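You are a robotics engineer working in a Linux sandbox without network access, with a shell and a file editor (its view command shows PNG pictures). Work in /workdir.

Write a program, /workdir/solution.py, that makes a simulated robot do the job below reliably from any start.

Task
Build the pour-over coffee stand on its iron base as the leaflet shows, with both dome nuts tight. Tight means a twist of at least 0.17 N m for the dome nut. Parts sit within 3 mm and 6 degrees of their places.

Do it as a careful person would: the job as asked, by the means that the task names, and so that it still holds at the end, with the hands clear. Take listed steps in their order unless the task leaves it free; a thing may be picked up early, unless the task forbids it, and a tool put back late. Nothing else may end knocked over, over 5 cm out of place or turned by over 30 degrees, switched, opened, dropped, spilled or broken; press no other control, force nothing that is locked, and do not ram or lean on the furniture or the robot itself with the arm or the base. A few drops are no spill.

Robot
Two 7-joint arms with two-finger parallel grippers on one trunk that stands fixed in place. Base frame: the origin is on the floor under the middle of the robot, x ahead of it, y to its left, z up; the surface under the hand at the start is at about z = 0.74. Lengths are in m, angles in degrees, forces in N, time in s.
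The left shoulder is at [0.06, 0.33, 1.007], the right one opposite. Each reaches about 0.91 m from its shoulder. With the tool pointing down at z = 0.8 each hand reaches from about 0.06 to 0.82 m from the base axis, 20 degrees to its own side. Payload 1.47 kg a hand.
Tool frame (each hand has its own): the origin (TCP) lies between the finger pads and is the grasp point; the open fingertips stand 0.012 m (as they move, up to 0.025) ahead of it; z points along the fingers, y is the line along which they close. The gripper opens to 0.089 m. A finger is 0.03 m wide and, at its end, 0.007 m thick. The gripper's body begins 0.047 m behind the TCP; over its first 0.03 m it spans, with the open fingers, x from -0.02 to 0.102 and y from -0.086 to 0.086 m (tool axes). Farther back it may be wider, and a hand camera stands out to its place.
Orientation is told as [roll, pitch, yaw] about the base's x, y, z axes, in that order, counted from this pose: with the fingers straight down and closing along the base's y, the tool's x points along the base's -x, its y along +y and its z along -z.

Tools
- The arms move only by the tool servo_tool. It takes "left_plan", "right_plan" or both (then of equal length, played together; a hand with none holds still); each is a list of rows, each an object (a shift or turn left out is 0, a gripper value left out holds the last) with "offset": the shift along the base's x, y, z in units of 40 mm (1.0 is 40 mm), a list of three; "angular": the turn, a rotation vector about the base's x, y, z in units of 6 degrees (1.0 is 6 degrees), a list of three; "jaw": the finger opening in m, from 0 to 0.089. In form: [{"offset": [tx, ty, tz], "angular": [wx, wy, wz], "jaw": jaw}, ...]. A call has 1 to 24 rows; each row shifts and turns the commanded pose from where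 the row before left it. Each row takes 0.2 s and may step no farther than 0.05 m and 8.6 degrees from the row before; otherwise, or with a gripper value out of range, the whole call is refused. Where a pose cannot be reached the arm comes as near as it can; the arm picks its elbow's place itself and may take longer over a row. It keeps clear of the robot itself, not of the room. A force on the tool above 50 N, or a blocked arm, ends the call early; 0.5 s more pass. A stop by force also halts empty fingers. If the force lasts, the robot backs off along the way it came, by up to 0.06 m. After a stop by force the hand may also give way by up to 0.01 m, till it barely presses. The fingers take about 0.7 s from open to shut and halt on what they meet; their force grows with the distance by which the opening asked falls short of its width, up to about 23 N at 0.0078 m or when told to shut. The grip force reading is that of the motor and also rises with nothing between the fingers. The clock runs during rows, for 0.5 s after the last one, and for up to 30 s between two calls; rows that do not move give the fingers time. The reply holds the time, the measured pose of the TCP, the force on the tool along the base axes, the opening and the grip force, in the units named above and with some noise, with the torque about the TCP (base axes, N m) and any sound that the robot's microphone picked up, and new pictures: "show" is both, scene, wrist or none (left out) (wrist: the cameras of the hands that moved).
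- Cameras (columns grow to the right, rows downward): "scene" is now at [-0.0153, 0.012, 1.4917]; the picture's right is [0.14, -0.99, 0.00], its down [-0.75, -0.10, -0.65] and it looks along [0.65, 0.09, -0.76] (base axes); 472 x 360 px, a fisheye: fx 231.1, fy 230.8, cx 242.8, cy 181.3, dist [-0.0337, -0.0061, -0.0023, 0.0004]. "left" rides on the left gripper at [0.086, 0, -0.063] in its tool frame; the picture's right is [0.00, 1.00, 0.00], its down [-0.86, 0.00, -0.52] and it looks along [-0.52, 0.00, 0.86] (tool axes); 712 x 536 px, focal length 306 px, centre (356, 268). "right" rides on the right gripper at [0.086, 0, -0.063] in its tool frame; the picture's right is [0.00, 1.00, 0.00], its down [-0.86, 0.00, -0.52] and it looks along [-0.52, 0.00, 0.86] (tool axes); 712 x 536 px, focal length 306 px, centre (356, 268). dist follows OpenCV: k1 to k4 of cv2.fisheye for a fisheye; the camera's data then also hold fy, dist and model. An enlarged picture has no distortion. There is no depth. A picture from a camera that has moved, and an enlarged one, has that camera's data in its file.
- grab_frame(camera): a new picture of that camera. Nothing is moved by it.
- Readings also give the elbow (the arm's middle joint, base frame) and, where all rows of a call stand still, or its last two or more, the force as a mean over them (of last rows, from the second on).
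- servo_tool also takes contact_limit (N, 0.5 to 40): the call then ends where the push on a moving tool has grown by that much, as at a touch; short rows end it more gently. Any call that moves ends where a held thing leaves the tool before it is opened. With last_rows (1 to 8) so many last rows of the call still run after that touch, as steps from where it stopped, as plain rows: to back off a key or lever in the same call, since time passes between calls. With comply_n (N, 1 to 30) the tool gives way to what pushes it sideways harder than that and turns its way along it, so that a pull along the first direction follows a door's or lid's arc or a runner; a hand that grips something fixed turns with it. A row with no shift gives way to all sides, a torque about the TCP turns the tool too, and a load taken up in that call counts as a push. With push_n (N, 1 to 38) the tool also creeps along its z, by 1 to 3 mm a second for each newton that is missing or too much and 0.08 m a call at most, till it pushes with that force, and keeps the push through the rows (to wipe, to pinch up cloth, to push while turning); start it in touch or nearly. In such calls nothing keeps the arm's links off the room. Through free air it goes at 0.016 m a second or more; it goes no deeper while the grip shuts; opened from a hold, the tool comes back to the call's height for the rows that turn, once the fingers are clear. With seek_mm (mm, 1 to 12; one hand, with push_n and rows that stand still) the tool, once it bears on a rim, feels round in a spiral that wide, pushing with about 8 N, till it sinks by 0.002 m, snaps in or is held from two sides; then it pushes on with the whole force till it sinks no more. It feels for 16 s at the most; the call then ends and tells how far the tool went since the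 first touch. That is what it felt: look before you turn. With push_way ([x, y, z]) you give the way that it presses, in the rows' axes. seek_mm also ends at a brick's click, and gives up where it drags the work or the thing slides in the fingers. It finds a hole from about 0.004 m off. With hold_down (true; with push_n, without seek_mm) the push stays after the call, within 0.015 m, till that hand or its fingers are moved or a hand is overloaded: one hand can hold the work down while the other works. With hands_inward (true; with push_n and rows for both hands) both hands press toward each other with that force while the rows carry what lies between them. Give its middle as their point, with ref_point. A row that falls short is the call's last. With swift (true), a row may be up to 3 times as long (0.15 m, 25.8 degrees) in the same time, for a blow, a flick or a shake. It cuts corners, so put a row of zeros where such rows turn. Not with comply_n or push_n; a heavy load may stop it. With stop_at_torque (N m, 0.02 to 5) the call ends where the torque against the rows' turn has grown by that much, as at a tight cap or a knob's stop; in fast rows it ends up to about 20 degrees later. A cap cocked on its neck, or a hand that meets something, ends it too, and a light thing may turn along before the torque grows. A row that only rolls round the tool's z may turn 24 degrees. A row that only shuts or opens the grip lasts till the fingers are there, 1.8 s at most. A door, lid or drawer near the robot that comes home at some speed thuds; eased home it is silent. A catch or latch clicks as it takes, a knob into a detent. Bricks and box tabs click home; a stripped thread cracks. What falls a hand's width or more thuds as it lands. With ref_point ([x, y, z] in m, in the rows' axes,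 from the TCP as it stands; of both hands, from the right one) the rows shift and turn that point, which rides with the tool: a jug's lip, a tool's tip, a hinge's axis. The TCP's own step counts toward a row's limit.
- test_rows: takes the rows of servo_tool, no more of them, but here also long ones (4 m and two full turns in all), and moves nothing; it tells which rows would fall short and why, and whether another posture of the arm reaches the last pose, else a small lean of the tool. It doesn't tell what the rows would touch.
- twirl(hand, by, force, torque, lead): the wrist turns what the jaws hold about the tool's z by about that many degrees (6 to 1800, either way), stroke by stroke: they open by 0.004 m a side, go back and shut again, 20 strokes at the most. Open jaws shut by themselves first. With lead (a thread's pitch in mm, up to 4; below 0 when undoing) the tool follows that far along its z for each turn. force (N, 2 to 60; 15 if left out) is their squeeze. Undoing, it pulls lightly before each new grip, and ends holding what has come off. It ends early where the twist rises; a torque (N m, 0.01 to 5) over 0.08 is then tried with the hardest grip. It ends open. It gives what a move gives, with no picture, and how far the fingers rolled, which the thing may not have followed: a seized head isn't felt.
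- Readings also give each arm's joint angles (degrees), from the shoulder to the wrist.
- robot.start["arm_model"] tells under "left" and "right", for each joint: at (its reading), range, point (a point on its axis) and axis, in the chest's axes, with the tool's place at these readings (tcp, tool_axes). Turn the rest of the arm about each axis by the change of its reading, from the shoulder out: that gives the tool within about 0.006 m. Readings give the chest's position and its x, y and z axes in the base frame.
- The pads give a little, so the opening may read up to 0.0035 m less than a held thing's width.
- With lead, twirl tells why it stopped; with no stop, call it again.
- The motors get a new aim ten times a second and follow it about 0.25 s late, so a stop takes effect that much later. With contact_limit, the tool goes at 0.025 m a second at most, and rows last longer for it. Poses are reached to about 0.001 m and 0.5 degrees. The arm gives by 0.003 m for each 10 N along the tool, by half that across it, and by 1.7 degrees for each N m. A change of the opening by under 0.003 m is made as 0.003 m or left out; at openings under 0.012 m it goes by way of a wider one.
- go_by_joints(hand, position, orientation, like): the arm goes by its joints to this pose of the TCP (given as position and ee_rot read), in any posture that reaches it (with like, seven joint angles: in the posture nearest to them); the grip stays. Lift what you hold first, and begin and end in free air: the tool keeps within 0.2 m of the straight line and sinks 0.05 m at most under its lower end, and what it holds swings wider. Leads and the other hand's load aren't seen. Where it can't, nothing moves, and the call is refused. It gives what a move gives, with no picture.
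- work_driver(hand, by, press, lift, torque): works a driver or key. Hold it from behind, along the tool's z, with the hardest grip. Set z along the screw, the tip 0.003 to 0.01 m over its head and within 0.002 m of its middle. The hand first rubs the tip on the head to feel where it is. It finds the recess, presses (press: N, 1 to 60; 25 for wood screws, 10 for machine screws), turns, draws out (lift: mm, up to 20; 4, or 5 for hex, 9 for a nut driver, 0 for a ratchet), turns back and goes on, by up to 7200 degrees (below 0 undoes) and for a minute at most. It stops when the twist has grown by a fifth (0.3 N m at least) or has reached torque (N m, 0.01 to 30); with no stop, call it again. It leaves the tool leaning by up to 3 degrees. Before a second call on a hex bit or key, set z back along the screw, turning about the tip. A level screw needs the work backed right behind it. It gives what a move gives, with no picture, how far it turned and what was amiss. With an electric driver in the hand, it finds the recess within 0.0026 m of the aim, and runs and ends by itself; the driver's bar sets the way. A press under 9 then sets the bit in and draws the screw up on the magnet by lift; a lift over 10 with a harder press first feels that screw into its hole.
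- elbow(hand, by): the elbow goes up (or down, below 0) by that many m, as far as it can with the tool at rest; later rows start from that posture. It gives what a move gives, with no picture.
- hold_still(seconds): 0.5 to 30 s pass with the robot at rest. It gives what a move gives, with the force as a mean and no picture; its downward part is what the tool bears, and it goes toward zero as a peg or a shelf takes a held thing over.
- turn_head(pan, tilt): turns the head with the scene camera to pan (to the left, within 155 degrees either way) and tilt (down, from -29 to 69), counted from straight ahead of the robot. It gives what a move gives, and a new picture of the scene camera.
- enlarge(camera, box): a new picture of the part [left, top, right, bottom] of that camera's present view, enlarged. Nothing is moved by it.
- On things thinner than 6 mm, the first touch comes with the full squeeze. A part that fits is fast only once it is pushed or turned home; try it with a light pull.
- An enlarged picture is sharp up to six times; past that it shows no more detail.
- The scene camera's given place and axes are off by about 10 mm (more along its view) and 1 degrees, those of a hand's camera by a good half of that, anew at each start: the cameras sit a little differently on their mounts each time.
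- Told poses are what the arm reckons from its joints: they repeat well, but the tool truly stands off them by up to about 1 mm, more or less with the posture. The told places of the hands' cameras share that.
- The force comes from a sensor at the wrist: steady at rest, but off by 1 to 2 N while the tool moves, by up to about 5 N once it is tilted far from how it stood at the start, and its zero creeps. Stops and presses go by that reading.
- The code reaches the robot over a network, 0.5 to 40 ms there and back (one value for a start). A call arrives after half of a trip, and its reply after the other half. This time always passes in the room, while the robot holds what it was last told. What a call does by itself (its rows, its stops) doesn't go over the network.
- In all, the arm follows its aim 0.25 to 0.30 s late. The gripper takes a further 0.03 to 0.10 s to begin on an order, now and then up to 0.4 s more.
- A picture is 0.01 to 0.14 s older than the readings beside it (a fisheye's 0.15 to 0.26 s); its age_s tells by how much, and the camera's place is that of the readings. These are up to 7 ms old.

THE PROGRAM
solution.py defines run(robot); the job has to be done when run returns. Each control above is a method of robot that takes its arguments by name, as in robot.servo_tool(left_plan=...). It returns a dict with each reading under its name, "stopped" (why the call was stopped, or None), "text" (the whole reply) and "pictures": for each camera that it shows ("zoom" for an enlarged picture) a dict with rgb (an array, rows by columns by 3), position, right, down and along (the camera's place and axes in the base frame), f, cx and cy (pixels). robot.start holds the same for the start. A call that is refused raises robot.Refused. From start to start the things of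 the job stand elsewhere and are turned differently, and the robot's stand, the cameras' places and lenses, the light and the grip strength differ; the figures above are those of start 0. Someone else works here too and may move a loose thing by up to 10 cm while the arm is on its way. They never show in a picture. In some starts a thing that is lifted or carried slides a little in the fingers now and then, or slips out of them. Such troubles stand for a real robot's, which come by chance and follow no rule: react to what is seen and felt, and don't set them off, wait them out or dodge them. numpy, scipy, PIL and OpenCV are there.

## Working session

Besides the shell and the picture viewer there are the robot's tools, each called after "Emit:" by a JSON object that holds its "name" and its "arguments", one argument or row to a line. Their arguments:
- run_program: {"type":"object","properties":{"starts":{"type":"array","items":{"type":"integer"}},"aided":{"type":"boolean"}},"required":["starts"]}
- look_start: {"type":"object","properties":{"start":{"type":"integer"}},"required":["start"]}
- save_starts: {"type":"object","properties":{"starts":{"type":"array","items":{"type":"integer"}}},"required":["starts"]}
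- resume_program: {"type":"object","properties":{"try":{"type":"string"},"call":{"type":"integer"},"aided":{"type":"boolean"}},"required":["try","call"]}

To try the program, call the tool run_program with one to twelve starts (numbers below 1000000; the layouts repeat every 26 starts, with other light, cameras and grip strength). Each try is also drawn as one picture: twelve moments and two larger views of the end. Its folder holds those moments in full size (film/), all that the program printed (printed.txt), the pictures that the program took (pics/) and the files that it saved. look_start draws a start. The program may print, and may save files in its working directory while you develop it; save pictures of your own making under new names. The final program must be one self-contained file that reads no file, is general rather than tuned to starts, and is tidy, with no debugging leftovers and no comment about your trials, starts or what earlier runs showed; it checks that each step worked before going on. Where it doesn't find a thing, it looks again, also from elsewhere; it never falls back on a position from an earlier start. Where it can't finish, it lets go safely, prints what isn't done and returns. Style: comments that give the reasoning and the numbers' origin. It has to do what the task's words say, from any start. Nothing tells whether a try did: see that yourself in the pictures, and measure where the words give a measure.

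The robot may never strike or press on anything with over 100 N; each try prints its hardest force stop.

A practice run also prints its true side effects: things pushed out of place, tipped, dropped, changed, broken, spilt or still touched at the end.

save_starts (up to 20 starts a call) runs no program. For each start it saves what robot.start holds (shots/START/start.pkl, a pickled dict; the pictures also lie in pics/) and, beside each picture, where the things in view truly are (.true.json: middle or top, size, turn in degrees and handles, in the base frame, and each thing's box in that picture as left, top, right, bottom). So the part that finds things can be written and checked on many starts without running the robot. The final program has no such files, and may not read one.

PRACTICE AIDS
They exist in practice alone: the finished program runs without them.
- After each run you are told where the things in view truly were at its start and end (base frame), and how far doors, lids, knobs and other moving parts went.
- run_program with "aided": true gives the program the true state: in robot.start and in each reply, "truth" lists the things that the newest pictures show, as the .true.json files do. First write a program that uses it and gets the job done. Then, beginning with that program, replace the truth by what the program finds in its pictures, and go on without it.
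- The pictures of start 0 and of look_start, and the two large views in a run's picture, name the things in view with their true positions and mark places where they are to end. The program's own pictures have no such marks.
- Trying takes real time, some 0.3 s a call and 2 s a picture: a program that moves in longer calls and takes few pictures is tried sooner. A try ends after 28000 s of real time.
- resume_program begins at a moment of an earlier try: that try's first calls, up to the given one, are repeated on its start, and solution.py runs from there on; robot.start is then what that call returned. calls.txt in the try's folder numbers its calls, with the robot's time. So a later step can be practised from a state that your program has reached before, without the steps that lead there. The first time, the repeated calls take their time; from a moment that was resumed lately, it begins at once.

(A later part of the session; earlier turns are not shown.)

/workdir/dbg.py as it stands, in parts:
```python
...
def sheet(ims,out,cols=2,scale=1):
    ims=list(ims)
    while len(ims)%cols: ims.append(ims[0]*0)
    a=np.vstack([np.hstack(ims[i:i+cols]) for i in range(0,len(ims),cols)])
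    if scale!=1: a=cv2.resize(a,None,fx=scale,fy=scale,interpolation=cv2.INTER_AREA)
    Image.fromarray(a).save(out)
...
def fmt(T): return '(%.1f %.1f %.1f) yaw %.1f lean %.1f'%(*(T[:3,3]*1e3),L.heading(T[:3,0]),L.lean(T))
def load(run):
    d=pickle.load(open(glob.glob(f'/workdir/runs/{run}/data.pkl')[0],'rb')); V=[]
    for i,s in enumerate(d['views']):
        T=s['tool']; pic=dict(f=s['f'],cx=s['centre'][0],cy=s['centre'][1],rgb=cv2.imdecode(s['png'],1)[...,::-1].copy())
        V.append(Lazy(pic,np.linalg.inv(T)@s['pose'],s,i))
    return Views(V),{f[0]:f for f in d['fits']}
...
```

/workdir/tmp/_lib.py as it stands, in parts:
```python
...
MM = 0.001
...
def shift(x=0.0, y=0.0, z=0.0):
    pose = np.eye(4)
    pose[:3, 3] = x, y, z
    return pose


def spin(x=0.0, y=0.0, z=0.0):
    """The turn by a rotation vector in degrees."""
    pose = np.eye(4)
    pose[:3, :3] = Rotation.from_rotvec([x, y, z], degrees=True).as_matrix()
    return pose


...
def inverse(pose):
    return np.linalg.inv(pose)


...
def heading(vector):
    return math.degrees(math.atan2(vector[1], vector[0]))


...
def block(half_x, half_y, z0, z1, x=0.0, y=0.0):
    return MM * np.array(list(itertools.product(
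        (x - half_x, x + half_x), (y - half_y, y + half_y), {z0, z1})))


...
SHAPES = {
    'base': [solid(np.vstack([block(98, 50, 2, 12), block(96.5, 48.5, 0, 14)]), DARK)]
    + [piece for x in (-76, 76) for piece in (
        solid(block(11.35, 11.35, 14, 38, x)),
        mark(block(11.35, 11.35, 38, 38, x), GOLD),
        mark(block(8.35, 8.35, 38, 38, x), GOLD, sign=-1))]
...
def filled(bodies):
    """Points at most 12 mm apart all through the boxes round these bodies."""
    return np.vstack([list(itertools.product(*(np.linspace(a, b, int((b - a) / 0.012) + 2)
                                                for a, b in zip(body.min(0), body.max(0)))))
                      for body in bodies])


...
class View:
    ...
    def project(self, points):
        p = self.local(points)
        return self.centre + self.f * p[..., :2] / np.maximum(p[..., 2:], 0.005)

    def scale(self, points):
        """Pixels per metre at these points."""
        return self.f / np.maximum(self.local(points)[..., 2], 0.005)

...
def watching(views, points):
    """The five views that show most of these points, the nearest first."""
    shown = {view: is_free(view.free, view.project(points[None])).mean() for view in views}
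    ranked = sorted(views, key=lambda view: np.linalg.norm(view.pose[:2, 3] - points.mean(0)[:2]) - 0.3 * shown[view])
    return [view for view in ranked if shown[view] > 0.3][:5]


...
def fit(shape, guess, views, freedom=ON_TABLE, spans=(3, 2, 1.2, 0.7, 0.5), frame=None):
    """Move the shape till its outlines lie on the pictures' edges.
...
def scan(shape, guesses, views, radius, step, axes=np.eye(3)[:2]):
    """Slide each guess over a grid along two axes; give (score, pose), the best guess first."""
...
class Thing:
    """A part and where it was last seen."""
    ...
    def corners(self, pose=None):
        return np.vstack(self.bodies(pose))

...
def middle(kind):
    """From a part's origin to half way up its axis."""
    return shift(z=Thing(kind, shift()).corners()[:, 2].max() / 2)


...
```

```bash
cd /workdir && for s in 2 5 6 10; do echo == $s; sed -n '/^STEP . dripper/,$p' runs/033_start$s/log.txt | grep -E '^(LAY|PLAN|TROUBLE|FOUND filter|  GRIP|  left|  SITS)|left the tool' | cut -c1-110; done; rm -rf runs/033*/pics
```

```text
== 2
PLAN dripper left 12.7 grip 0 345 105 (507.8 -164.7 739.5) yaw -0.8 lean 0.0 
  GRIP [ 1.2  0.2 -0.6] [ 0.  -1.3 -0. ]
  left True True 0.81 [ 0.35 -0.11]
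  SITS dripper 0.73 762 (0.4 0.3 1.0) yaw 0.4 lean 0.9
PLAN filter right 12.3 grip 0 90 75 (692.0 -145.4 739.4) yaw 0.3 lean 0.0 
  GRIP [ 0.1 -0.4  0.9] [ 0.1 -0.6  0. ]
  left True False 4.49 [ 0.38 -0.35]
  SITS filter 0.88 601 (0.8 3.3 -0.3) yaw 0.0 lean 0.9
TROUBLE the filter does not sit in its place
PLAN filter left -9.5 grip 2 345 345 (667.6 44.2 877.0) yaw 89.2 lean 0.0 
  GRIP [ 0.1 -0.9  0.9] [ 0.  -0.4  0. ]
  left True True -0.76 [ 0.58 -0.37]
  SITS filter 0.77 552 (-0.6 0.3 -0.5) yaw 0.1 lean 1.1
LAY filter right 0.6 2
  GRIP [-0.4 -0.8  1. ] [ 0.1 -0.3 -0. ]
PLAN filter right 12.3 grip 0 90 75 (693.1 -144.8 739.1) yaw 0.0 lean 0.0 
  GRIP [-0.8 -0.5  4.3] [ 0.1  0.3 -0. ]
  left True False 0.92 [-0.25  0.05]
  SITS filter 0.89 594 (0.9 3.0 -0.0) yaw 0.4 lean 0.6
TROUBLE the filter does not sit in its place
PLAN filter left -9.6 grip 2 345 0 (668.1 44.3 877.2) yaw 91.5 lean 0.0 
  GRIP [-0.2 -0.9  1. ] [ 0.1 -0.3 -0. ]
  left True True -0.69 [0.86 0.23]
  SITS filter 0.77 554 (-0.6 0.3 -0.5) yaw -0.2 lean 1.1
LAY filter right 0.6 2
  GRIP [ 0.2 -0.3  6.6] [ 0.3 -2.  -0. ]
PLAN filter right 12.3 grip 0 90 75 (692.9 -144.8 739.1) yaw 0.0 lean 0.0 
  GRIP [ 0.3 -0.5  0.4] [-0.  -0.5 -0. ]
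  left True False 4.9 [ 0.51 -0.02]
  SITS filter 0.92 582 (0.7 1.2 0.5) yaw -0.5 lean 0.3
LAY filter right 0.6 2
540 t1085 R _sv<travel  [620.1, 41.7, 988.0] F [-0.7, -0.2, 0.5] T [0.02, -0.09, 0.0] jaw 0.0/22 q [42, 27, -7
PLAN filter left 2.4 grip 6 30 150 (669.0 44.0 877.0) yaw 91.6 lean 0.0 relay (430.0 -168.0 739.1) yaw 0.0 lea
TROUBLE the left arm ended 198 mm from its aim
TROUBLE the left arm ended 16 mm from its aim
TROUBLE the left arm ended 259 mm from its aim
TROUBLE the left arm ended 236 mm from its aim
TROUBLE the left arm ended 235 mm from its aim
TROUBLE the left arm ended 236 mm from its aim
TROUBLE the left arm ended 234 mm from its aim
TROUBLE the left arm ended 233 mm from its aim
== 5
PLAN dripper right 12.8 grip 0 15 150 (452.3 -230.2 739.9) yaw -0.7 lean 0.0 
  GRIP [-1.4  0.1  1.3] [ 0.3  0.8 -0. ]
  left True True -0.41 [ 0.1  -0.12]
  SITS dripper 0.76 753 (0.8 0.4 0.9) yaw 0.1 lean 1.0
PLAN filter right 12.6 grip 0 60 0 (618.8 -272.2 739.7) yaw 2.3 lean 0.0 
  GRIP [ 0.7 -0.6  1. ] [-0.1 -1.  -0. ]
  left True False 4.52 [-0.71  0.57]
  SITS filter 0.85 588 (0.6 2.7 -0.4) yaw -0.3 lean 0.6
TROUBLE the filter does not sit in its place
PLAN filter right 2.8 grip 4 300 0 (662.2 -63.4 877.9) yaw 61.7 lean 0.0 relay (430.0 -67.0 740.0) yaw 0.0 lea
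  GRIP [ 1.3 -0.2  4.8] [0.1 0.9 0.1]
PLAN filter left 12.4 grip 0 315 330 (430.5 -66.2 740.0) yaw 0.0 lean 0.0 
  GRIP [-1.  -0.3  3.3] [ 0.1 -1.7  0. ]
  left True False 2.51 [1.63 0.87]
  SITS filter 0.98 601 (0.4 3.0 0.1) yaw 0.1 lean 0.3
TROUBLE the filter does not sit in its place
PLAN filter right 2.9 grip 4 315 0 (664.1 -62.4 877.8) yaw 32.5 lean 0.0 relay (430.0 -67.0 740.0) yaw 0.0 lea
  GRIP [-1.5 -0.1  2.2] [0.  2.8 0.1]
PLAN filter right 12.3 grip 1 210 105 (430.8 -66.8 740.0) yaw 0.0 lean 0.0 
  GRIP [0.3 0.4 1.3] [-0.1 -0.6  0. ]
  left True False 2.93 [ 0.05 -0.55]
  SITS filter 0.87 579 (0.2 1.9 -0.1) yaw -0.2 lean 0.2
LAY filter right 0.9 2
532 t1092 R _sv<travel  [577.1, -247.6, 858.7] F [-0.1, 0.3, 1.1] T [-0.03, 0.05, -0.01] jaw 0.0/18 q [23, 10,
FOUND filter (589.2 -256.3 739.6) yaw 67.8 lean 0.0 0.78 was (664.5 -66.9 878.3) yaw 64.0 lean 0.0
PLAN filter right 12.7 grip 0 345 0 (589.2 -256.3 739.6) yaw 67.8 lean 0.0 
  GRIP [-0.3 -0.4  0.4] [-0.  -0.2  0. ]
  left True False 4.62 [ 0.21 -0.11]
  SITS filter 0.89 587 (0.1 2.5 -0.7) yaw -0.4 lean 0.5
TROUBLE the filter does not sit in its place
PLAN filter right -10.0 grip 2 0 0 (662.4 -64.1 878.0) yaw 61.5 lean 0.0 
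  GRIP [ 0.1 -0.7  0.3] [ 0.  -0.2 -0. ]
  left True True -0.71 [-0.29  0.8 ]
  SITS filter 0.92 577 (-0.1 1.4 -0.1) yaw -0.1 lean 0.3
LAY filter right 1.0 2
  GRIP [ 0.1 -0.8  0.9] [ 0.3 -0.4  0. ]
PLAN filter right 12.6 grip 0 60 0 (618.3 -271.9 740.0) yaw 0.0 lean 0.0 
  GRIP [-0.3 -0.6  4.7] [-0.   0.6 -0. ]
  left True False 1.18 [-0.05  0.05]
  SITS filter 0.92 582 (-0.1 2.3 -0.5) yaw -0.2 lean 0.5
LAY filter right 0.9 2
725 t1395 R _sv<travel  [575.5, -248.6, 936.5] F [-0.2, 0.0, 0.3] T [0.0, 0.03, 0.02] jaw 0.0/17 q [23, 2, -10
FOUND filter (585.7 -255.0 739.7) yaw 63.5 lean 0.0 0.8 was (662.3 -63.8 878.5) yaw 63.8 lean 0.0
PLAN filter right 12.8 grip 0 345 0 (585.7 -255.0 739.7) yaw 63.5 lean 0.0 
  GRIP [-0.5 -0.3  5.2] [ 0.  -0.3  0. ]
  left True False 0.5 [-0.06 -0.44]
  SITS filter 0.87 589 (1.0 2.9 -0.5) yaw -0.3 lean 0.6
TROUBLE the filter does not sit in its place
PLAN filter right 2.6 grip 4 285 0 (662.4 -63.0 878.0) yaw 64.2 lean 0.0 relay (430.0 -67.0 740.0) yaw 0.0 lea
  GRIP [ 2.5 -0.2  5.8] [ 0.  -2.7  0.1]
PLAN filter left 12.4 grip 0 315 330 (429.7 -66.0 740.0) yaw 0.0 lean 0.0 
  GRIP [ 0.  -0.7  1.3] [ 0.  -0.8  0. ]
  left True False 4.23 [-0.17  0.31]
  SITS filter 0.98 610 (-0.4 2.6 -0.1) yaw 0.3 lean 0.2
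TROUBLE the filter does not sit in its place
PLAN filter right 2.8 grip 4 315 0 (663.3 -63.0 877.9) yaw 34.1 lean 0.0 relay (430.0 -67.0 740.0) yaw 0.0 lea
  GRIP [-0.3  0.1 -1.7] [-0.   4.7 -0. ]
PLAN filter right 12.3 grip 1 210 105 (430.8 -65.7 740.0) yaw 0.0 lean 0.0 
  GRIP [-0.6  0.4  1.8] [-0.  -0.6  0. ]
  left True False 2.91 [ 0.72 -0.01]
  SITS filter 0.91 569 (-0.0 0.9 0.2) yaw -0.0 lean 0.1
LAY filter right 0.9 2
972 t1783 R _sv<travel  [620.7, -44.5, 1039.7] F [-0.1, -0.5, 0.2] T [0.08, 0.03, 0.06] jaw 0.0/16 q [36, 21, 
PLAN filter right 2.9 grip 6 165 240 (664.8 -66.1 877.9) yaw 64.7 lean 0.0 relay (430.0 -67.0 740.0) yaw 0.0 l
  GRIP [-1.5  0.1  2.5] [-0.   1.5 -0. ]
PLAN filter right 12.8 grip 0 45 0 (430.0 -67.4 740.0) yaw 0.0 lean 0.0 
  GRIP [-0.1 -0.4  0.9] [ 0.1 -0.3 -0. ]
  left True False 3.91 [0.6  0.16]
  SITS filter 0.91 593 (0.7 2.4 -0.2) yaw -0.4 lean 0.5
TROUBLE the filter does not sit in its place
PLAN filter right 2.8 grip 4 315 0 (663.0 -63.6 878.0) yaw 61.5 lean 0.0 relay (430.0 -67.0 740.0) yaw 0.0 lea
  GRIP [ 6.9 -0.  -1.8] [-0.  -0.4 -0.1]
PLAN filter left 12.4 grip 0 315 330 (429.8 -65.7 740.0) yaw 0.0 lean 0.0 
  GRIP [-0.1 -0.9  0.2] [ 0.1 -0.1  0. ]
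  left True False 5.33 [ 0.15 -1.71]
  SITS filter 0.98 616 (-1.4 1.9 -0.3) yaw 0.3 lean 0.3
== 6
PLAN dripper right 12.6 grip 0 45 165 (579.1 -193.0 739.1) yaw -0.8 lean 0.0 
  GRIP [0.2 0.2 3.8] [ 0.1 -1.  -0. ]
  left True True -0.75 [-0.14  0.86]
  SITS dripper 0.85 748 (0.7 0.1 0.7) yaw 0.1 lean 0.1
PLAN filter right 12.6 grip 0 45 0 (713.2 -225.3 739.1) yaw 0.1 lean 0.0 
269 t691 R _sv<travel  [679.9, -191.8, 977.3] F [0.4, 0.4, -0.2] T [-0.06, 0.04, -0.03] jaw 0.0/22 q [28, 25, 
TROUBLE a part slipped out of the right hand
FOUND filter (669.6 -184.1 758.1) yaw 138.4 lean 69.1 0.82 was (713.5 -225.0 739.8) yaw 44.7 lean 0.0
PLAN filter left 12.1 grip 0 90 300 (669.6 -184.1 758.1) yaw 138.4 lean 69.1 
  GRIP [-1.3 -0.5  1.5] [0.2 0.5 0. ]
  left True False 3.99 [-0.07  1.86]
  SITS filter 0.93 583 (-0.9 1.8 0.6) yaw 0.4 lean 0.2
LAY filter right 0.8 2
348 t829 R _sv<travel  [668.8, -163.6, 1039.1] F [0.3, 0.7, 0.3] T [-0.08, 0.05, -0.02] jaw 0.0/22 q [30, 22, 
FOUND filter (731.3 -216.6 758.7) yaw -65.8 lean 69.1 0.72 was (663.6 -2.8 877.6) yaw 80.4 lean 0.0
PLAN filter right 9.3 grip 4 60 30 (731.3 -216.6 758.7) yaw -65.8 lean 69.1 relay (399.7 -156.0 759.3) yaw 0.0
  GRIP [-1.   0.  -1.6] [-0.  3.  0.]
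PLAN filter right 12.3 grip 0 105 0 (399.4 -156.5 759.0) yaw 0.0 lean 69.5 
  GRIP [-0.4 -0.3  1.4] [ 0.1 -0.3  0. ]
  left True False 3.7 [ 0.12 -0.13]
  SITS filter 0.94 605 (0.4 2.7 -0.1) yaw -0.2 lean 0.5
TROUBLE the filter does not sit in its place
FOUND filter (661.3 -3.3 878.1) yaw 79.9 lean 0.0 0.63 was (664.8 -4.4 877.2) yaw 79.8 lean 0.0
PLAN filter left 2.5 grip 5 345 15 (661.3 -3.3 878.1) yaw 79.9 lean 0.0 relay (430.0 164.0 739.1) yaw 0.0 lean
PLAN filter left 12.7 grip 0 345 300 (429.8 164.3 739.1) yaw 0.0 lean 0.0 
  GRIP [ 0.3 -0.6  1.1] [ 0.  -0.8 -0. ]
  left True False 4.04 [ 0.1  -0.39]
  SITS filter 0.94 578 (-0.6 1.0 0.6) yaw -0.0 lean 0.2
LAY filter right 0.8 2
  GRIP [ 0.1 -0.8  1.1] [ 0.1 -0.4 -0. ]
PLAN filter right 12.6 grip 0 45 0 (713.8 -224.8 738.8) yaw 0.0 lean 0.0 
  GRIP [ 0.1 -0.5  1.1] [ 0.  -0.6 -0. ]
  left True False 3.75 [-0.07  0.56]
  SITS filter 0.93 606 (-0.1 2.7 0.1) yaw -0.1 lean 0.2
TROUBLE the filter does not sit in its place
FOUND filter (669.3 -1.1 874.2) yaw 77.9 lean 7.4 0.56 was (664.8 -4.6 877.1) yaw 80.1 lean 0.0
PLAN filter left 3.7 grip 4 210 285 (669.3 -1.1 874.2) yaw 77.9 lean 7.4 relay (470.0 -176.0 739.1) yaw 0.0 le
TROUBLE the filter is not where it was
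FOUND filter (672.0 -4.6 873.7) yaw -71.2 lean 9.8 0.49 was (669.3 -1.1 873.9) yaw -72.3 lean 7.4
PLAN filter right 3.5 grip 6 345 255 (672.0 -4.6 873.7) yaw -71.2 lean 9.8 relay (430.0 164.0 738.8) yaw 0.0 l
TROUBLE the filter is not where it was
FOUND filter (663.5 -3.5 875.7) yaw 78.6 lean 0.0 0.43 was (672.0 -4.6 874.0) yaw -86.0 lean 9.8
FOUND filter (663.5 -3.5 875.7) yaw -91.5 lean 0.0 0.44 was (672.0 -4.6 873.7) yaw -86.0 lean 9.8
FOUND filter (668.2 3.9 877.9) yaw 79.7 lean 10.5 0.5 was (672.0 -4.6 874.0) yaw -86.0 lean 9.8
PLAN filter left 7.1 grip 2 270 330 (668.2 3.9 877.9) yaw 79.7 lean 10.5 relay (470.0 -176.0 739.1) yaw 0.0 le
TROUBLE the filter is not where it was
FOUND filter (663.0 -3.2 875.9) yaw -10.9 lean 0.0 0.45 was (668.2 3.9 877.6) yaw -11.0 lean 10.5
FOUND filter (663.1 -3.3 875.8) yaw -18.2 lean 0.0 0.45 was (668.2 3.9 877.9) yaw -11.0 lean 10.5
PLAN filter right -9.4 grip 2 90 0 (663.1 -3.3 875.8) yaw -18.2 lean 0.0 
  GRIP [ 0.5 -0.6  1.5] [ 0.2 -0.8 -0. ]
  left True True -0.93 [-0.07  0.85]
  SITS filter 0.94 597 (0.3 1.5 0.2) yaw -0.0 lean 0.2
LAY filter right 0.8 2
  GRIP [-0.8  0.   6.8] [ 0.3  0.7 -0. ]
PLAN filter right 12.6 grip 0 45 0 (714.3 -225.1 738.8) yaw 0.0 lean 0.0 
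  GRIP [-0.2 -0.2  0.8] [ 0.  -0.1 -0. ]
  left True False 4.33 [ 0.04 -0.61]
  SITS filter 0.92 607 (-1.1 2.6 -0.2) yaw -0.4 lean 0.3
TROUBLE the filter does not sit in its place
FOUND filter (661.5 -4.2 877.9) yaw 80.8 lean 0.0 0.6 was (664.7 -4.7 877.1) yaw 80.2 lean 0.0
PLAN filter left 2.6 grip 6 45 195 (661.5 -4.2 877.9) yaw 80.8 lean 0.0 relay (430.0 164.0 739.1) yaw 0.0 lean
  GRIP [-0.9 -0.  -1.4] [-0.   3.7 -0. ]
PLAN filter left 12.7 grip 0 345 300 (430.0 163.7 739.1) yaw 0.0 lean 0.0 
  GRIP [-0.8 -0.5  1.1] [ 0.1 -0.2  0. ]
  left True False 4.57 [ 0.2  -0.57]
  SITS filter 0.93 577 (-0.7 1.8 0.3) yaw 0.1 lean 0.2
LAY filter right 0.8 2
  GRIP [ 0.1 -0.8  1.2] [ 0.1 -0.6 -0. ]
PLAN filter right 12.6 grip 0 45 0 (713.3 -224.6 738.8) yaw 0.0 lean 0.0 
TROUBLE the filter is not seen clearly in the fingers
1044 t2016 R _sv<travel  [509.4, -131.6, 1044.0] F [-0.9, 0.5, -0.5] T [-0.09, -0.15, 0.04] jaw 0.0/22 q [37, 
TROUBLE a part slipped out of the right hand
FOUND filter (689.7 -285.2 802.0) yaw 4.3 lean 179.7 0.81 was (660.9 -27.9 941.2) yaw 80.6 lean 0.3
PLAN filter left -1098.9 grip 0 0 75 (689.7 -285.2 802.0) yaw 4.3 lean 179.7 relay (490.0 174.3 759.3) yaw -90
TROUBLE no hand can get at the filter and its place
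PLAN filter left -1099.4 grip 1 0 75 (689.8 -285.1 801.8) yaw 5.4 lean 179.7 relay (490.0 113.7 759.0) yaw 90.
TROUBLE no hand can get at the filter and its place
PLAN filter left -1099.4 grip 1 0 75 (689.7 -285.0 802.0) yaw 5.8 lean 179.7 relay (490.0 113.7 759.3) yaw 90.
TROUBLE no hand can get at the filter and its place
PLAN filter left -1099.4 grip 1 0 75 (689.8 -285.0 802.1) yaw 5.8 lean 179.7 relay (490.0 113.7 759.0) yaw 90.
TROUBLE no hand can get at the filter and its place
PLAN filter left -1099.4 grip 1 0 75 (689.6 -285.0 802.3) yaw 7.1 lean 179.7 relay (490.0 113.7 759.3) yaw 90.
TROUBLE no hand can get at the filter and its place
PLAN filter left -1099.4 grip 1 0 75 (689.7 -285.0 802.1) yaw 6.5 lean 179.7 relay (490.0 113.7 759.0) yaw 90.
TROUBLE no hand can get at the filter and its place
== 10
```

```bash
cd /workdir; grep -E '^(STEP|PLAN|TROUBLE|FOUND|TRUE)|left the tool' runs/033_start10/log.txt | sed -n '/STEP . nut/,$p' | cut -c1-170; grep -n -B2 -A12 -E 'twirl' runs/033_start5/log.txt | grep -E 'twirl|TROUBLE|left |PLAN' | sed -E 's/ T \[[^]]*\]//; s/q \[[^]]*\]//' | cut -c1-330
```

```text
STEP 5 nut call 165 real 275
PLAN nut left 13.2 grip 0 345 315 (582.7 176.7 740.0) yaw 0.3 lean 0.0 relay (410.0 12.0 738.5) yaw 0.0 lean 0.0
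PLAN nut right 9.8 grip 0 45 105 (409.6 11.7 738.5) yaw 0.0 lean 0.0 
TROUBLE the nut is not where it was
FOUND nut (457.9 97.0 739.7) yaw 44.5 lean 0.0 0.88 was (409.6 11.7 738.5) yaw 45.0 lean 0.0
TRUE [([0.458, 0.097, 0.75], [0.74, 0.761]), ([0.69, 0.167, 0.75], [0.74, 0.761])]
PLAN nut right 9.8 grip 0 315 105 (457.9 97.0 739.7) yaw 44.5 lean 0.0 
STEP 6 nut call 262 real 632
PLAN nut left 9.8 grip 0 285 75 (689.5 167.1 740.2) yaw -0.2 lean 0.0 
276 t558 L _sv<travel  [689.6, 166.7, 890.6] F [0.1, -0.2, 0.3] T [0.01, 0.04, -0.01] jaw 0.0/20 q [12, 39, 3, 73, -2, 66, -61] STOP stopped in row 4 (left hand): the hel
TROUBLE a part slipped out of the left hand
FOUND nut (739.5 217.1 746.5) yaw -77.2 lean 0.0 0.7 was (689.8 166.9 740.6) yaw -76.9 lean 0.0
TRUE [([0.66, -0.061, 0.884], [0.874, 0.895]), ([0.738, 0.215, 0.752], [0.736, 0.767])]
PLAN nut left 9.9 grip 0 45 75 (739.5 217.1 746.5) yaw -77.2 lean 0.0 
TROUBLE the nut is not where it was
TRUE [([0.66, -0.061, 0.884], [0.874, 0.895]), ([0.738, 0.215, 0.752], [0.736, 0.767])]
PLAN nut left 9.9 grip 0 0 75 (739.7 217.2 746.5) yaw -32.2 lean 0.0 
TROUBLE the nut is not where it was
TRUE [([0.66, -0.061, 0.884], [0.874, 0.895]), ([0.738, 0.215, 0.752], [0.736, 0.767])]
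PLAN nut left 9.9 grip 0 0 75 (739.7 217.1 746.7) yaw -32.1 lean 0.0 
TROUBLE the nut is not where it was
TRUE [([0.66, -0.061, 0.884], [0.874, 0.895]), ([0.738, 0.215, 0.752], [0.736, 0.767])]
PLAN nut left 9.9 grip 0 0 75 (739.6 217.1 746.7) yaw -32.2 lean 0.0 
TROUBLE the nut is not where it was
TRUE [([0.66, -0.061, 0.884], [0.874, 0.895]), ([0.738, 0.215, 0.752], [0.736, 0.767])]
PLAN nut left 9.9 grip 0 0 75 (739.6 217.2 746.7) yaw -32.2 lean 0.0 
TROUBLE the nut is not where it was
TRUE [([0.66, -0.061, 0.884], [0.874, 0.895]), ([0.738, 0.215, 0.752], [0.736, 0.767])]
PLAN nut left 9.9 grip 0 0 75 (739.6 217.0 746.7) yaw -32.1 lean 0.0 
TROUBLE the nut is not where it was
TRUE [([0.66, -0.061, 0.884], [0.874, 0.895]), ([0.738, 0.215, 0.752], [0.736, 0.767])]
PLAN nut left 9.9 grip 0 0 75 (739.7 217.1 746.7) yaw -32.2 lean 0.0 
TROUBLE the nut is not where it was
241-  left True True 6.32 [0.34 0.3 ]
242:202 t353 R twirl<screw {'by': 1800, 'lead': 1.0, 'torque': 0.25} [666.5, -142.1, 910.1] F [-0.3, 0.3, 0.1] jaw 37.2/0   ['fingers rolled: 1080.0', 'strokes: 7']
243:203 t414 R twirl<screw {'by': 1800, 'lead': 1.0, 'torque': 0.25} [665.0, -141.5, 910.2] F [-0.5, 0.5, 0.8] jaw 36.4/0   ['fingers rolled: 890.0', 'strokes: 6']
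244:204 t441 R twirl<screw {'by': 1800, 'lead': 1.0, 'torque': 0.25} [666.7, -142.0, 919.8] F [-0.2, 1.2, 0.9] jaw 0.0/17  STOP the grip shut on nothing ['fingers rolled: 180.0', 'strokes: 2', 'stopped: the grip shut on nothing']
245:205 t443 R twirl<screw {'by': 1800, 'lead': 1.0, 'torque': 0.25} [666.8, -141.9, 919.8] F [-0.2, 1.0, 0.4] jaw 0.0/17  STOP the jaws are shut, and hold nothing ['fingers rolled: 0.0', 'strokes: 0', 'stopped: the jaws are shut, and hold nothing']
246:206 t445 R twirl<screw {'by': 1800, 'lead': 1.0, 'torque': 0.25} [666.8, -141.9, 919.8] F [-0.2, 1.2, 0.5] jaw 0.0/18  STOP the jaws are shut, and hold nothing ['fingers rolled: 0.0', 'strokes: 0', 'stopped: the jaws are shut, and hold nothing']
247:207 t447 R twirl<screw {'by': 1800, 'lead': 1.0, 'torque': 0.25} [666.8, -141.9, 919.8] F [-0.3, 0.8, 0.2] jaw 0.0/17  STOP the jaws are shut, and hold nothing ['fingers rolled: 0.0', 'strokes: 0', 'stopped: the jaws are shut, and hold nothing']
248-TROUBLE the nut does not come tight
421:257 t524 R twirl<screw {'by': 1800, 'lead': 1.0, 'torque': 0.25} [668.4, -141.4, 902.6] F [-0.8, 0.7, 0.4] jaw 37.7/0  STOP the twist at the wrist rose to the torque asked for ['fingers rolled: 62.0', 'strokes: 2', 'stopped: the twist at the wrist rose to the torque asked for']
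432-PLAN nut left 9.2 grip 0 330 60 (503.1 127.7 741.4) yaw -0.4 lean 0.0 
454-285 t563 L _sv<feel {'contact_limit': 5} [661.5, 10.9, 908.1] F [0.4, -0.3, 0.8] jaw 23.9/21  STOP stopped in row 19 (left hand): TOUCH 
455-  left True True 7.89 [ 0.66 -0.23]
456:286 t625 L twirl<screw {'by': 1800, 'lead': 1.0, 'torque': 0.25} [662.1, 8.9, 905.5] F [0.0, 0.1, 0.5] jaw 37.2/0   ['fingers rolled: 1070.0', 'strokes: 7']
457:287 t685 L twirl<screw {'by': 1800, 'lead': 1.0, 'torque': 0.25} [661.8, 10.2, 905.0] F [0.5, 0.0, 0.5] jaw 37.2/0   ['fingers rolled: 900.0', 'strokes: 6']
458:288 t720 L twirl<screw {'by': 1800, 'lead': 1.0, 'torque': 0.25} [662.3, 10.0, 905.0] F [0.5, 0.1, 0.3] jaw 36.4/0  STOP the twist at the wrist rose to the torque asked for ['fingers rolled: 227.0', 'strokes: 4', 'stopped: the twist at the wrist rose to the torque asked for']
469-PLAN dripper right 12.8 grip 0 15 150 (452.3 -230.2 739.9) yaw -0.7 lean 0.0 
```

```bash
cd /workdir && cat dbg.py | head -50; grep -n -A14 'PLAN nut left 9.9 grip 0 45' runs/033_start10/log.txt | cut -c1-200; grep -n -B22 'FOUND nut (739.5' runs/033_start10/log.txt | cut -c1-200 | tail -12
```

```text
import numpy as np,cv2,pickle,json,glob,sys
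from PIL import Image
def lib(*parts):
    import types
    m=types.ModuleType('lib'); src=''.join(open(f).read() for f in sorted(glob.glob('/workdir/src/[a-y]_*.py')))
    sys.modules['lib']=m; open('/workdir/tmp/_lib.py','w').write(src); exec(compile(src,'/workdir/tmp/_lib.py','exec'),m.__dict__); return m
L=lib()
def overlay(view,items,cover=(),mask=True):
    im=view.rgb.copy()
    if mask:
        m=view.hiding(cover).free; e=cv2.morphologyEx(m,cv2.MORPH_GRADIENT,np.ones((2,2),np.uint8))>0; im[e]=(0,120,255)
    for shape,T in items:
        shape=L.SHAPES[shape] if isinstance(shape,str) else shape
        ln=L.outline(shape,T,view,view.hiding(cover).free,5)
        if not len(ln.points): continue
        sc=view.scale(ln.points); off,seen=L.nearest_edges(view,ln,np.maximum(0.0005*sc,2.))
        ok=seen&(abs(off)<1.5*np.hypot(0.7,0.0002*sc))
        for u,o in zip(view.project(ln.points),ok): cv2.circle(im,tuple(((u-0.5)*8).astype(int)),7,(0,255,0) if o else (255,0,255),-1,cv2.LINE_AA,3)
    return im
def sheet(ims,out,cols=2,scale=1):
    ims=list(ims)
    while len(ims)%cols: ims.append(ims[0]*0)
    a=np.vstack([np.hstack(ims[i:i+cols]) for i in range(0,len(ims),cols)])
    if scale!=1: a=cv2.resize(a,None,fx=scale,fy=scale,interpolation=cv2.INTER_AREA)
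    Image.fromarray(a).save(out)
def oldviews(run,start,hand):
    out=[]
    for p in pickle.load(open(f'runs/{run}_start{start}/shots.pkl','rb')):
        if p['hand']==hand:
            T=np.eye(4);T[:3,3],T[:3,:3]=p['pose']; out.append(L.View(p,None,T,p['jaw']))
    return out
NAMES={'iron stand base':'base','walnut post':'post','glass beaker':'beaker','brass bridge':'bridge','teal dripper':'dripper','mesh filter':'filter','dome nut':'nut'}
def truth(s):
    d={}
    for c in ('scene','left','right'):
        for t in json.load(open(f'/workdir/shots/{s%26}/pics/000_{c}.true.json'))['things']:
            if t['name'] in NAMES: d[(t['name'],tuple(t['centre']))]=(NAMES[t['name']],L.shift(*t['centre'][:2],t['foot_top_z'][0])@L.spin(z=t['yaw']))
    return list(d.values())
def fmt(T): return '(%.1f %.1f %.1f) yaw %.1f lean %.1f'%(*(T[:3,3]*1e3),L.heading(T[:3,0]),L.lean(T))
def load(run):
    d=pickle.load(open(glob.glob(f'/workdir/runs/{run}/data.pkl')[0],'rb')); V=[]
    for i,s in enumerate(d['views']):
        T=s['tool']; pic=dict(f=s['f'],cx=s['centre'][0],cy=s['centre'][1],rgb=cv2.imdecode(s['png'],1)[...,::-1].copy())
        V.append(Lazy(pic,np.linalg.inv(T)@s['pose'],s,i))
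    return Views(V),{f[0]:f for f in d['fits']}
class Lazy:
    def __init__(s,pic,M,d,i): s.a=(pic,M,d,i); s.v=None
    def get(s):
        if s.v is None:
            pic,M,d,i=s.a; s.v=L.View(pic,d['tool'],M,d['opening']); s.v.side=d['side']; s.v.id=i
613:PLAN nut left 9.9 grip 0 45 75 (739.5 217.1 746.5) yaw -77.2 lean 0.0 
614-316 t609 R swing<fly  [320.8, -619.7, 1049.5] F [0.5, -0.7, -0.2] T [0.07, 0.07, -0.01] jaw 88.7/0 q [-46, -17, -1, 121, 0, 76, -3]  
615-317 t612 L swing<fly  [739.9, 218.0, 1020.1] F [-0.1, 0.4, 0.0] T [-0.05, 0.02, -0.01] jaw 88.7/0 q [8, 42, 1, 49, -1, 80, -22]  
616-318 t616 L _sv<take  [739.6, 217.1, 806.7] F [0.1, 0.1, 0.0] T [-0.02, 0.04, 0.0] jaw 40.1/0 q [8, 55, 1, 60, -1, 64, -22]  
617-  fit#346 locate/see nut v[87, 88] sup 0.27 n 211 moved [-0.7 -0.3 -0.2] (739.9 216.8 745.6) yaw -32.4 lean 0.0
618-TROUBLE the nut is not where it was
619-321 t617 L _sv<free_hand  [739.0, 217.5, 831.2] F [0.1, 0.0, -0.3] T [-0.01, 0.05, 0.0] jaw 40.1/0 q [8, 53, 2, 59, -1, 67, -22]  
620-322 t619 L _sv<fly  [739.2, 217.4, 1019.6] F [-0.2, 0.4, 0.0] T [-0.06, 0.01, -0.01] jaw 40.1/0 q [8, 48, 2, 37, -1, 88, -22]  
621-323 t622 L swing<fly  [620.2, 219.6, 1020.7] F [-0.2, 0.1, -0.1] T [-0.02, 0.01, 0.0] jaw 40.1/0 q [-3, 19, 17, 84, -5, 77, -150]  
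622-324 t624 L _sv<set_jaw  [619.7, 219.8, 1020.0] F [0.1, 0.0, 0.0] T [0.01, 0.05, 0.0] jaw 88.7/0 q [-3, 19, 17, 84, -5, 77, -150]  
623-326 t626 L swing<fly  [620.4, 59.8, 1020.0] F [0.2, 0.1, -0.4] T [-0.02, 0.07, 0.0] jaw 88.7/0 q [23, 31, 4, 65, -1, 83, -63]  
624-327 t627 L _sv<set_jaw  [620.3, 59.9, 1020.1] F [0.1, 0.4, 0.0] T [-0.07, 0.05, 0.0] jaw 88.7/0 q [23, 31, 4, 65, -1, 83, -63]  
625-329 t630 L swing<fly  [620.0, 160.8, 1019.6] F [0.2, 0.1, -0.2] T [-0.01, 0.05, 0.0] jaw 88.7/0 q [17, 21, -1, 79, 0, 78, 16]  
626-330 t630 L _sv<set_jaw  [620.1, 160.5, 1019.8] F [0.0, 0.2, -0.1] T [-0.05, 0.04, 0.0] jaw 88.7/0 q [17, 21, -1, 79, 0, 78, 16]  
627-332 t632 L swing<fly  [730.5, 20.0, 1019.7] F [-0.4, 1.4, -0.7] T [-0.19, -0.08, -0.13] jaw 88.7/0 q [32, 31, -5, 77, -19, 41, 39]  
600-  fit#335 <genexpr>/try_pose nut v[76, 77] sup 0.09 n 43 moved [0.7 2.5 0.7] (255.0 174.1 748.1) yaw -76.9 lean 0.0
601-  fit#336 <genexpr>/try_pose nut v[2, 3] sup 0.10 n 50 moved [-0. -0. -0.] (255.0 174.1 748.1) yaw -76.9 lean 0.0
602-  fit#337 <genexpr>/try_pose nut v[83, 77] sup 0.16 n 31 moved [-0.4 -1.6 -1.7] (275.8 -16.3 757.5) yaw -76.9 lean 7.1
603-  fit#338 <genexpr>/try_pose nut v[83, 77] sup 0.10 n 29 moved [ 0.8  0.8 -0.8] (275.3 -15.8 756.6) yaw -76.9 lean 0.0
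604-  fit#339 <genexpr>/try_pose nut v[10, 3] sup 0.09 n 34 moved [ 0.  -0.  -0.1] (275.3 -15.8 756.6) yaw -76.9 lean 0.0
605-  fit#340 <genexpr>/try_pose nut v[80, 76, 77, 86, 83] sup 0.22 n 120 moved [-5.1  5.  -8.6] (494.9 98.0 740.5) yaw -76.9 lean 0.5
606-  fit#341 <genexpr>/try_pose nut v[80, 76, 77, 86, 83] sup 0.23 n 120 moved [-0.2  0.3 -0.6] (494.8 98.3 739.9) yaw -77.0 lean 0.0
607-  fit#342 <genexpr>/try_pose nut v[6, 2, 3, 13, 10] sup 0.18 n 50 moved [ 0.  -0.1 -0. ] (494.8 98.2 739.9) yaw -77.0 lean 0.0
608-  fit#343 <genexpr>/try_pose nut v[79, 77, 80, 78, 75] sup 0.78 n 141 moved [0.4 1.7 0.8] (739.0 216.3 746.3) yaw -77.2 lean 9.2
609-  fit#344 <genexpr>/try_pose nut v[79, 77, 80, 78, 75] sup 0.77 n 149 moved [-0.4 -0.7  0.3] (739.5 217.1 746.5) yaw -77.2 lean 0.0
610-  fit#345 <genexpr>/try_pose nut v[5, 3, 6, 1, 0] sup 0.00 n 80 moved [0. 0. 0.] (739.5 217.1 746.5) yaw -77.2 lean 0.0
611:FOUND nut (739.5 217.1 746.5) yaw -77.2 lean 0.0 0.7 was (689.8 166.9 740.6) yaw -76.9 lean 0.0
```

```bash
cd /workdir && cat > tmp/t16.py <<'E'
import sys; sys.path.insert(0,'/workdir')
from dbg import *
V,F=load('033_start10')
ims=[]
P=np.array([[0.739,0.216,0.752]])
for i in (75,77,78,79,80,87):
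    v=V[i]; u=v.project(P)[0].astype(int); r=int(0.035*v.scale(P)[0])
    im=np.pad(v.rgb,((200,200),(200,200),(0,0)))[u[1]+200-r:u[1]+200+r,u[0]+200-r:u[0]+200+r]; ims.append(cv2.resize(im,(280,280),interpolation=cv2.INTER_CUBIC))
ims.append(cv2.resize(V[88].rgb[:,88:624],(280,280)))
sheet(ims,'tmp/a.png',4)
E
python3 tmp/t16.py
```

```text
(no output)
```

View /workdir/tmp/a.png

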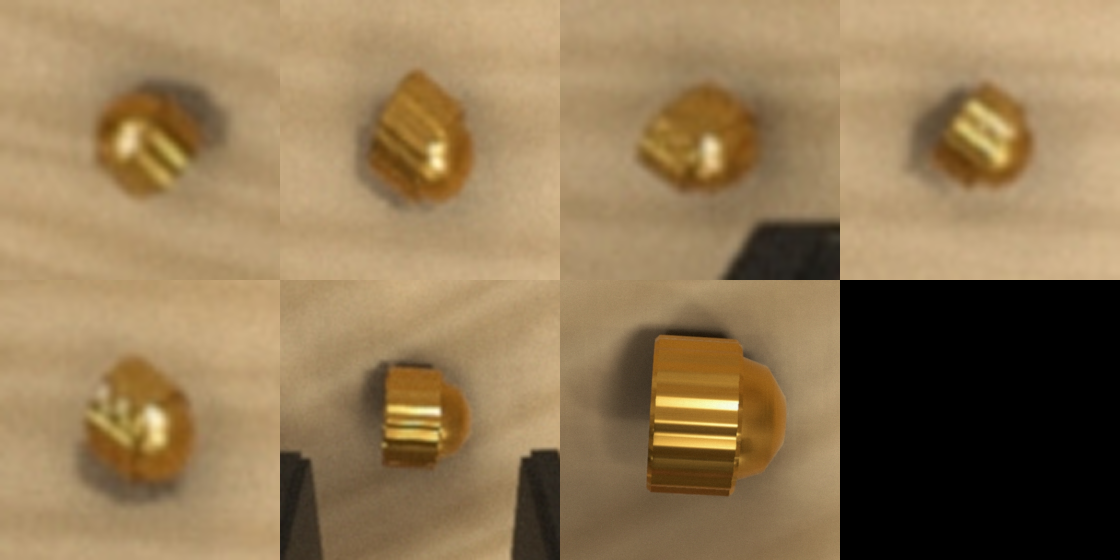

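```bash
cd /workdir && cat > tmp/t17.py <<'E'
import sys; sys.path.insert(0,'/workdir')
from dbg import *
import time,itertools
from lib import *
def rest(lean_,yaw):
    pose=spin(y=lean_)@inverse(middle('nut'))
    return shift(z=-Thing('nut',pose).corners()[:,2].min())@spin(z=yaw)@pose
def test(views,xy,table):
    near=watching(views,filled([block(12,12,0,20)])+[*xy,table]); out=[]
    for ln in(0,90,130):
        gs=[shift(*xy,table)@rest(ln,y) for y in range(0,360 if ln else 1,20)]
        res=[]
        for sc,g in scan(SHAPES['nut'],gs,near,8*MM,MM)[:3]:
            f=fit(SHAPES['nut'],g,near,(20,20,2,.01,.01,10),frame=shift(*(g@middle('nut'))[:3,3])); res.append((round(f.support,2),round(sc,2),f.count,fmt(f.pose),round(heading(f.pose[:3,2]))))
        print('  ',ln,max(res))
if __name__=='__main__':
    V,F=load('033_start10')
    for a in (75,89,103):
        print('lying',a); test([V[i] for i in range(a,a+12)],(0.739,0.216),0.7395)
    print('upright')
    test([V[i] for i in range(0,14)],(0.6895,0.167),0.7395); test([V[i] for i in range(0,14)],(0.5827,0.1767),0.7395)
E
python3 tmp/t17.py
```

```text
lying 75
   0 (0.77, np.float64(0.61), 146, '(739.7 217.4 740.1) yaw -0.1 lean 0.0', -69)
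   90 (0.97, np.float64(0.7), 145, '(743.7 223.1 751.1) yaw 96.7 lean 90.0', -125)
   130 (0.82, np.float64(0.64), 134, '(737.1 212.9 756.4) yaw -121.6 lean 130.0', 58)
lying 89
   0 (0.8, np.float64(0.63), 146, '(740.0 217.7 740.2) yaw -0.5 lean 0.0', -98)
   90 (0.97, np.float64(0.7), 146, '(743.9 223.5 750.9) yaw 58.5 lean 90.0', -125)
   130 (0.83, np.float64(0.63), 138, '(742.5 222.3 756.5) yaw 60.0 lean 130.0', -120)
lying 103
   0 (0.76, np.float64(0.62), 146, '(740.1 217.7 740.3) yaw 0.0 lean 0.0', -71)
   90 (0.97, np.float64(0.69), 148, '(743.9 223.3 751.1) yaw 57.2 lean 90.0', -125)
   130 (0.86, np.float64(0.63), 138, '(742.3 222.1 756.8) yaw 60.9 lean 130.0', -119)
upright
   0 (0.93, np.float64(0.62), 150, '(689.4 167.1 739.6) yaw 0.1 lean 0.0', 175)
   90 (0.76, np.float64(0.55), 149, '(686.0 158.3 751.2) yaw -95.3 lean 90.0', 81)
   130 (0.85, np.float64(0.53), 139, '(693.7 168.9 756.1) yaw 18.7 lean 130.0', -161)
   0 (0.9, np.float64(0.6), 154, '(582.6 176.7 739.5) yaw 0.2 lean 0.0', -37)
   90 (0.67, np.float64(0.51), 153, '(585.8 168.2 751.1) yaw -82.3 lean 90.0', 101)
   130 (0.72, np.float64(0.5), 139, '(578.3 178.5 756.0) yaw 159.6 lean 130.0', -20)
```

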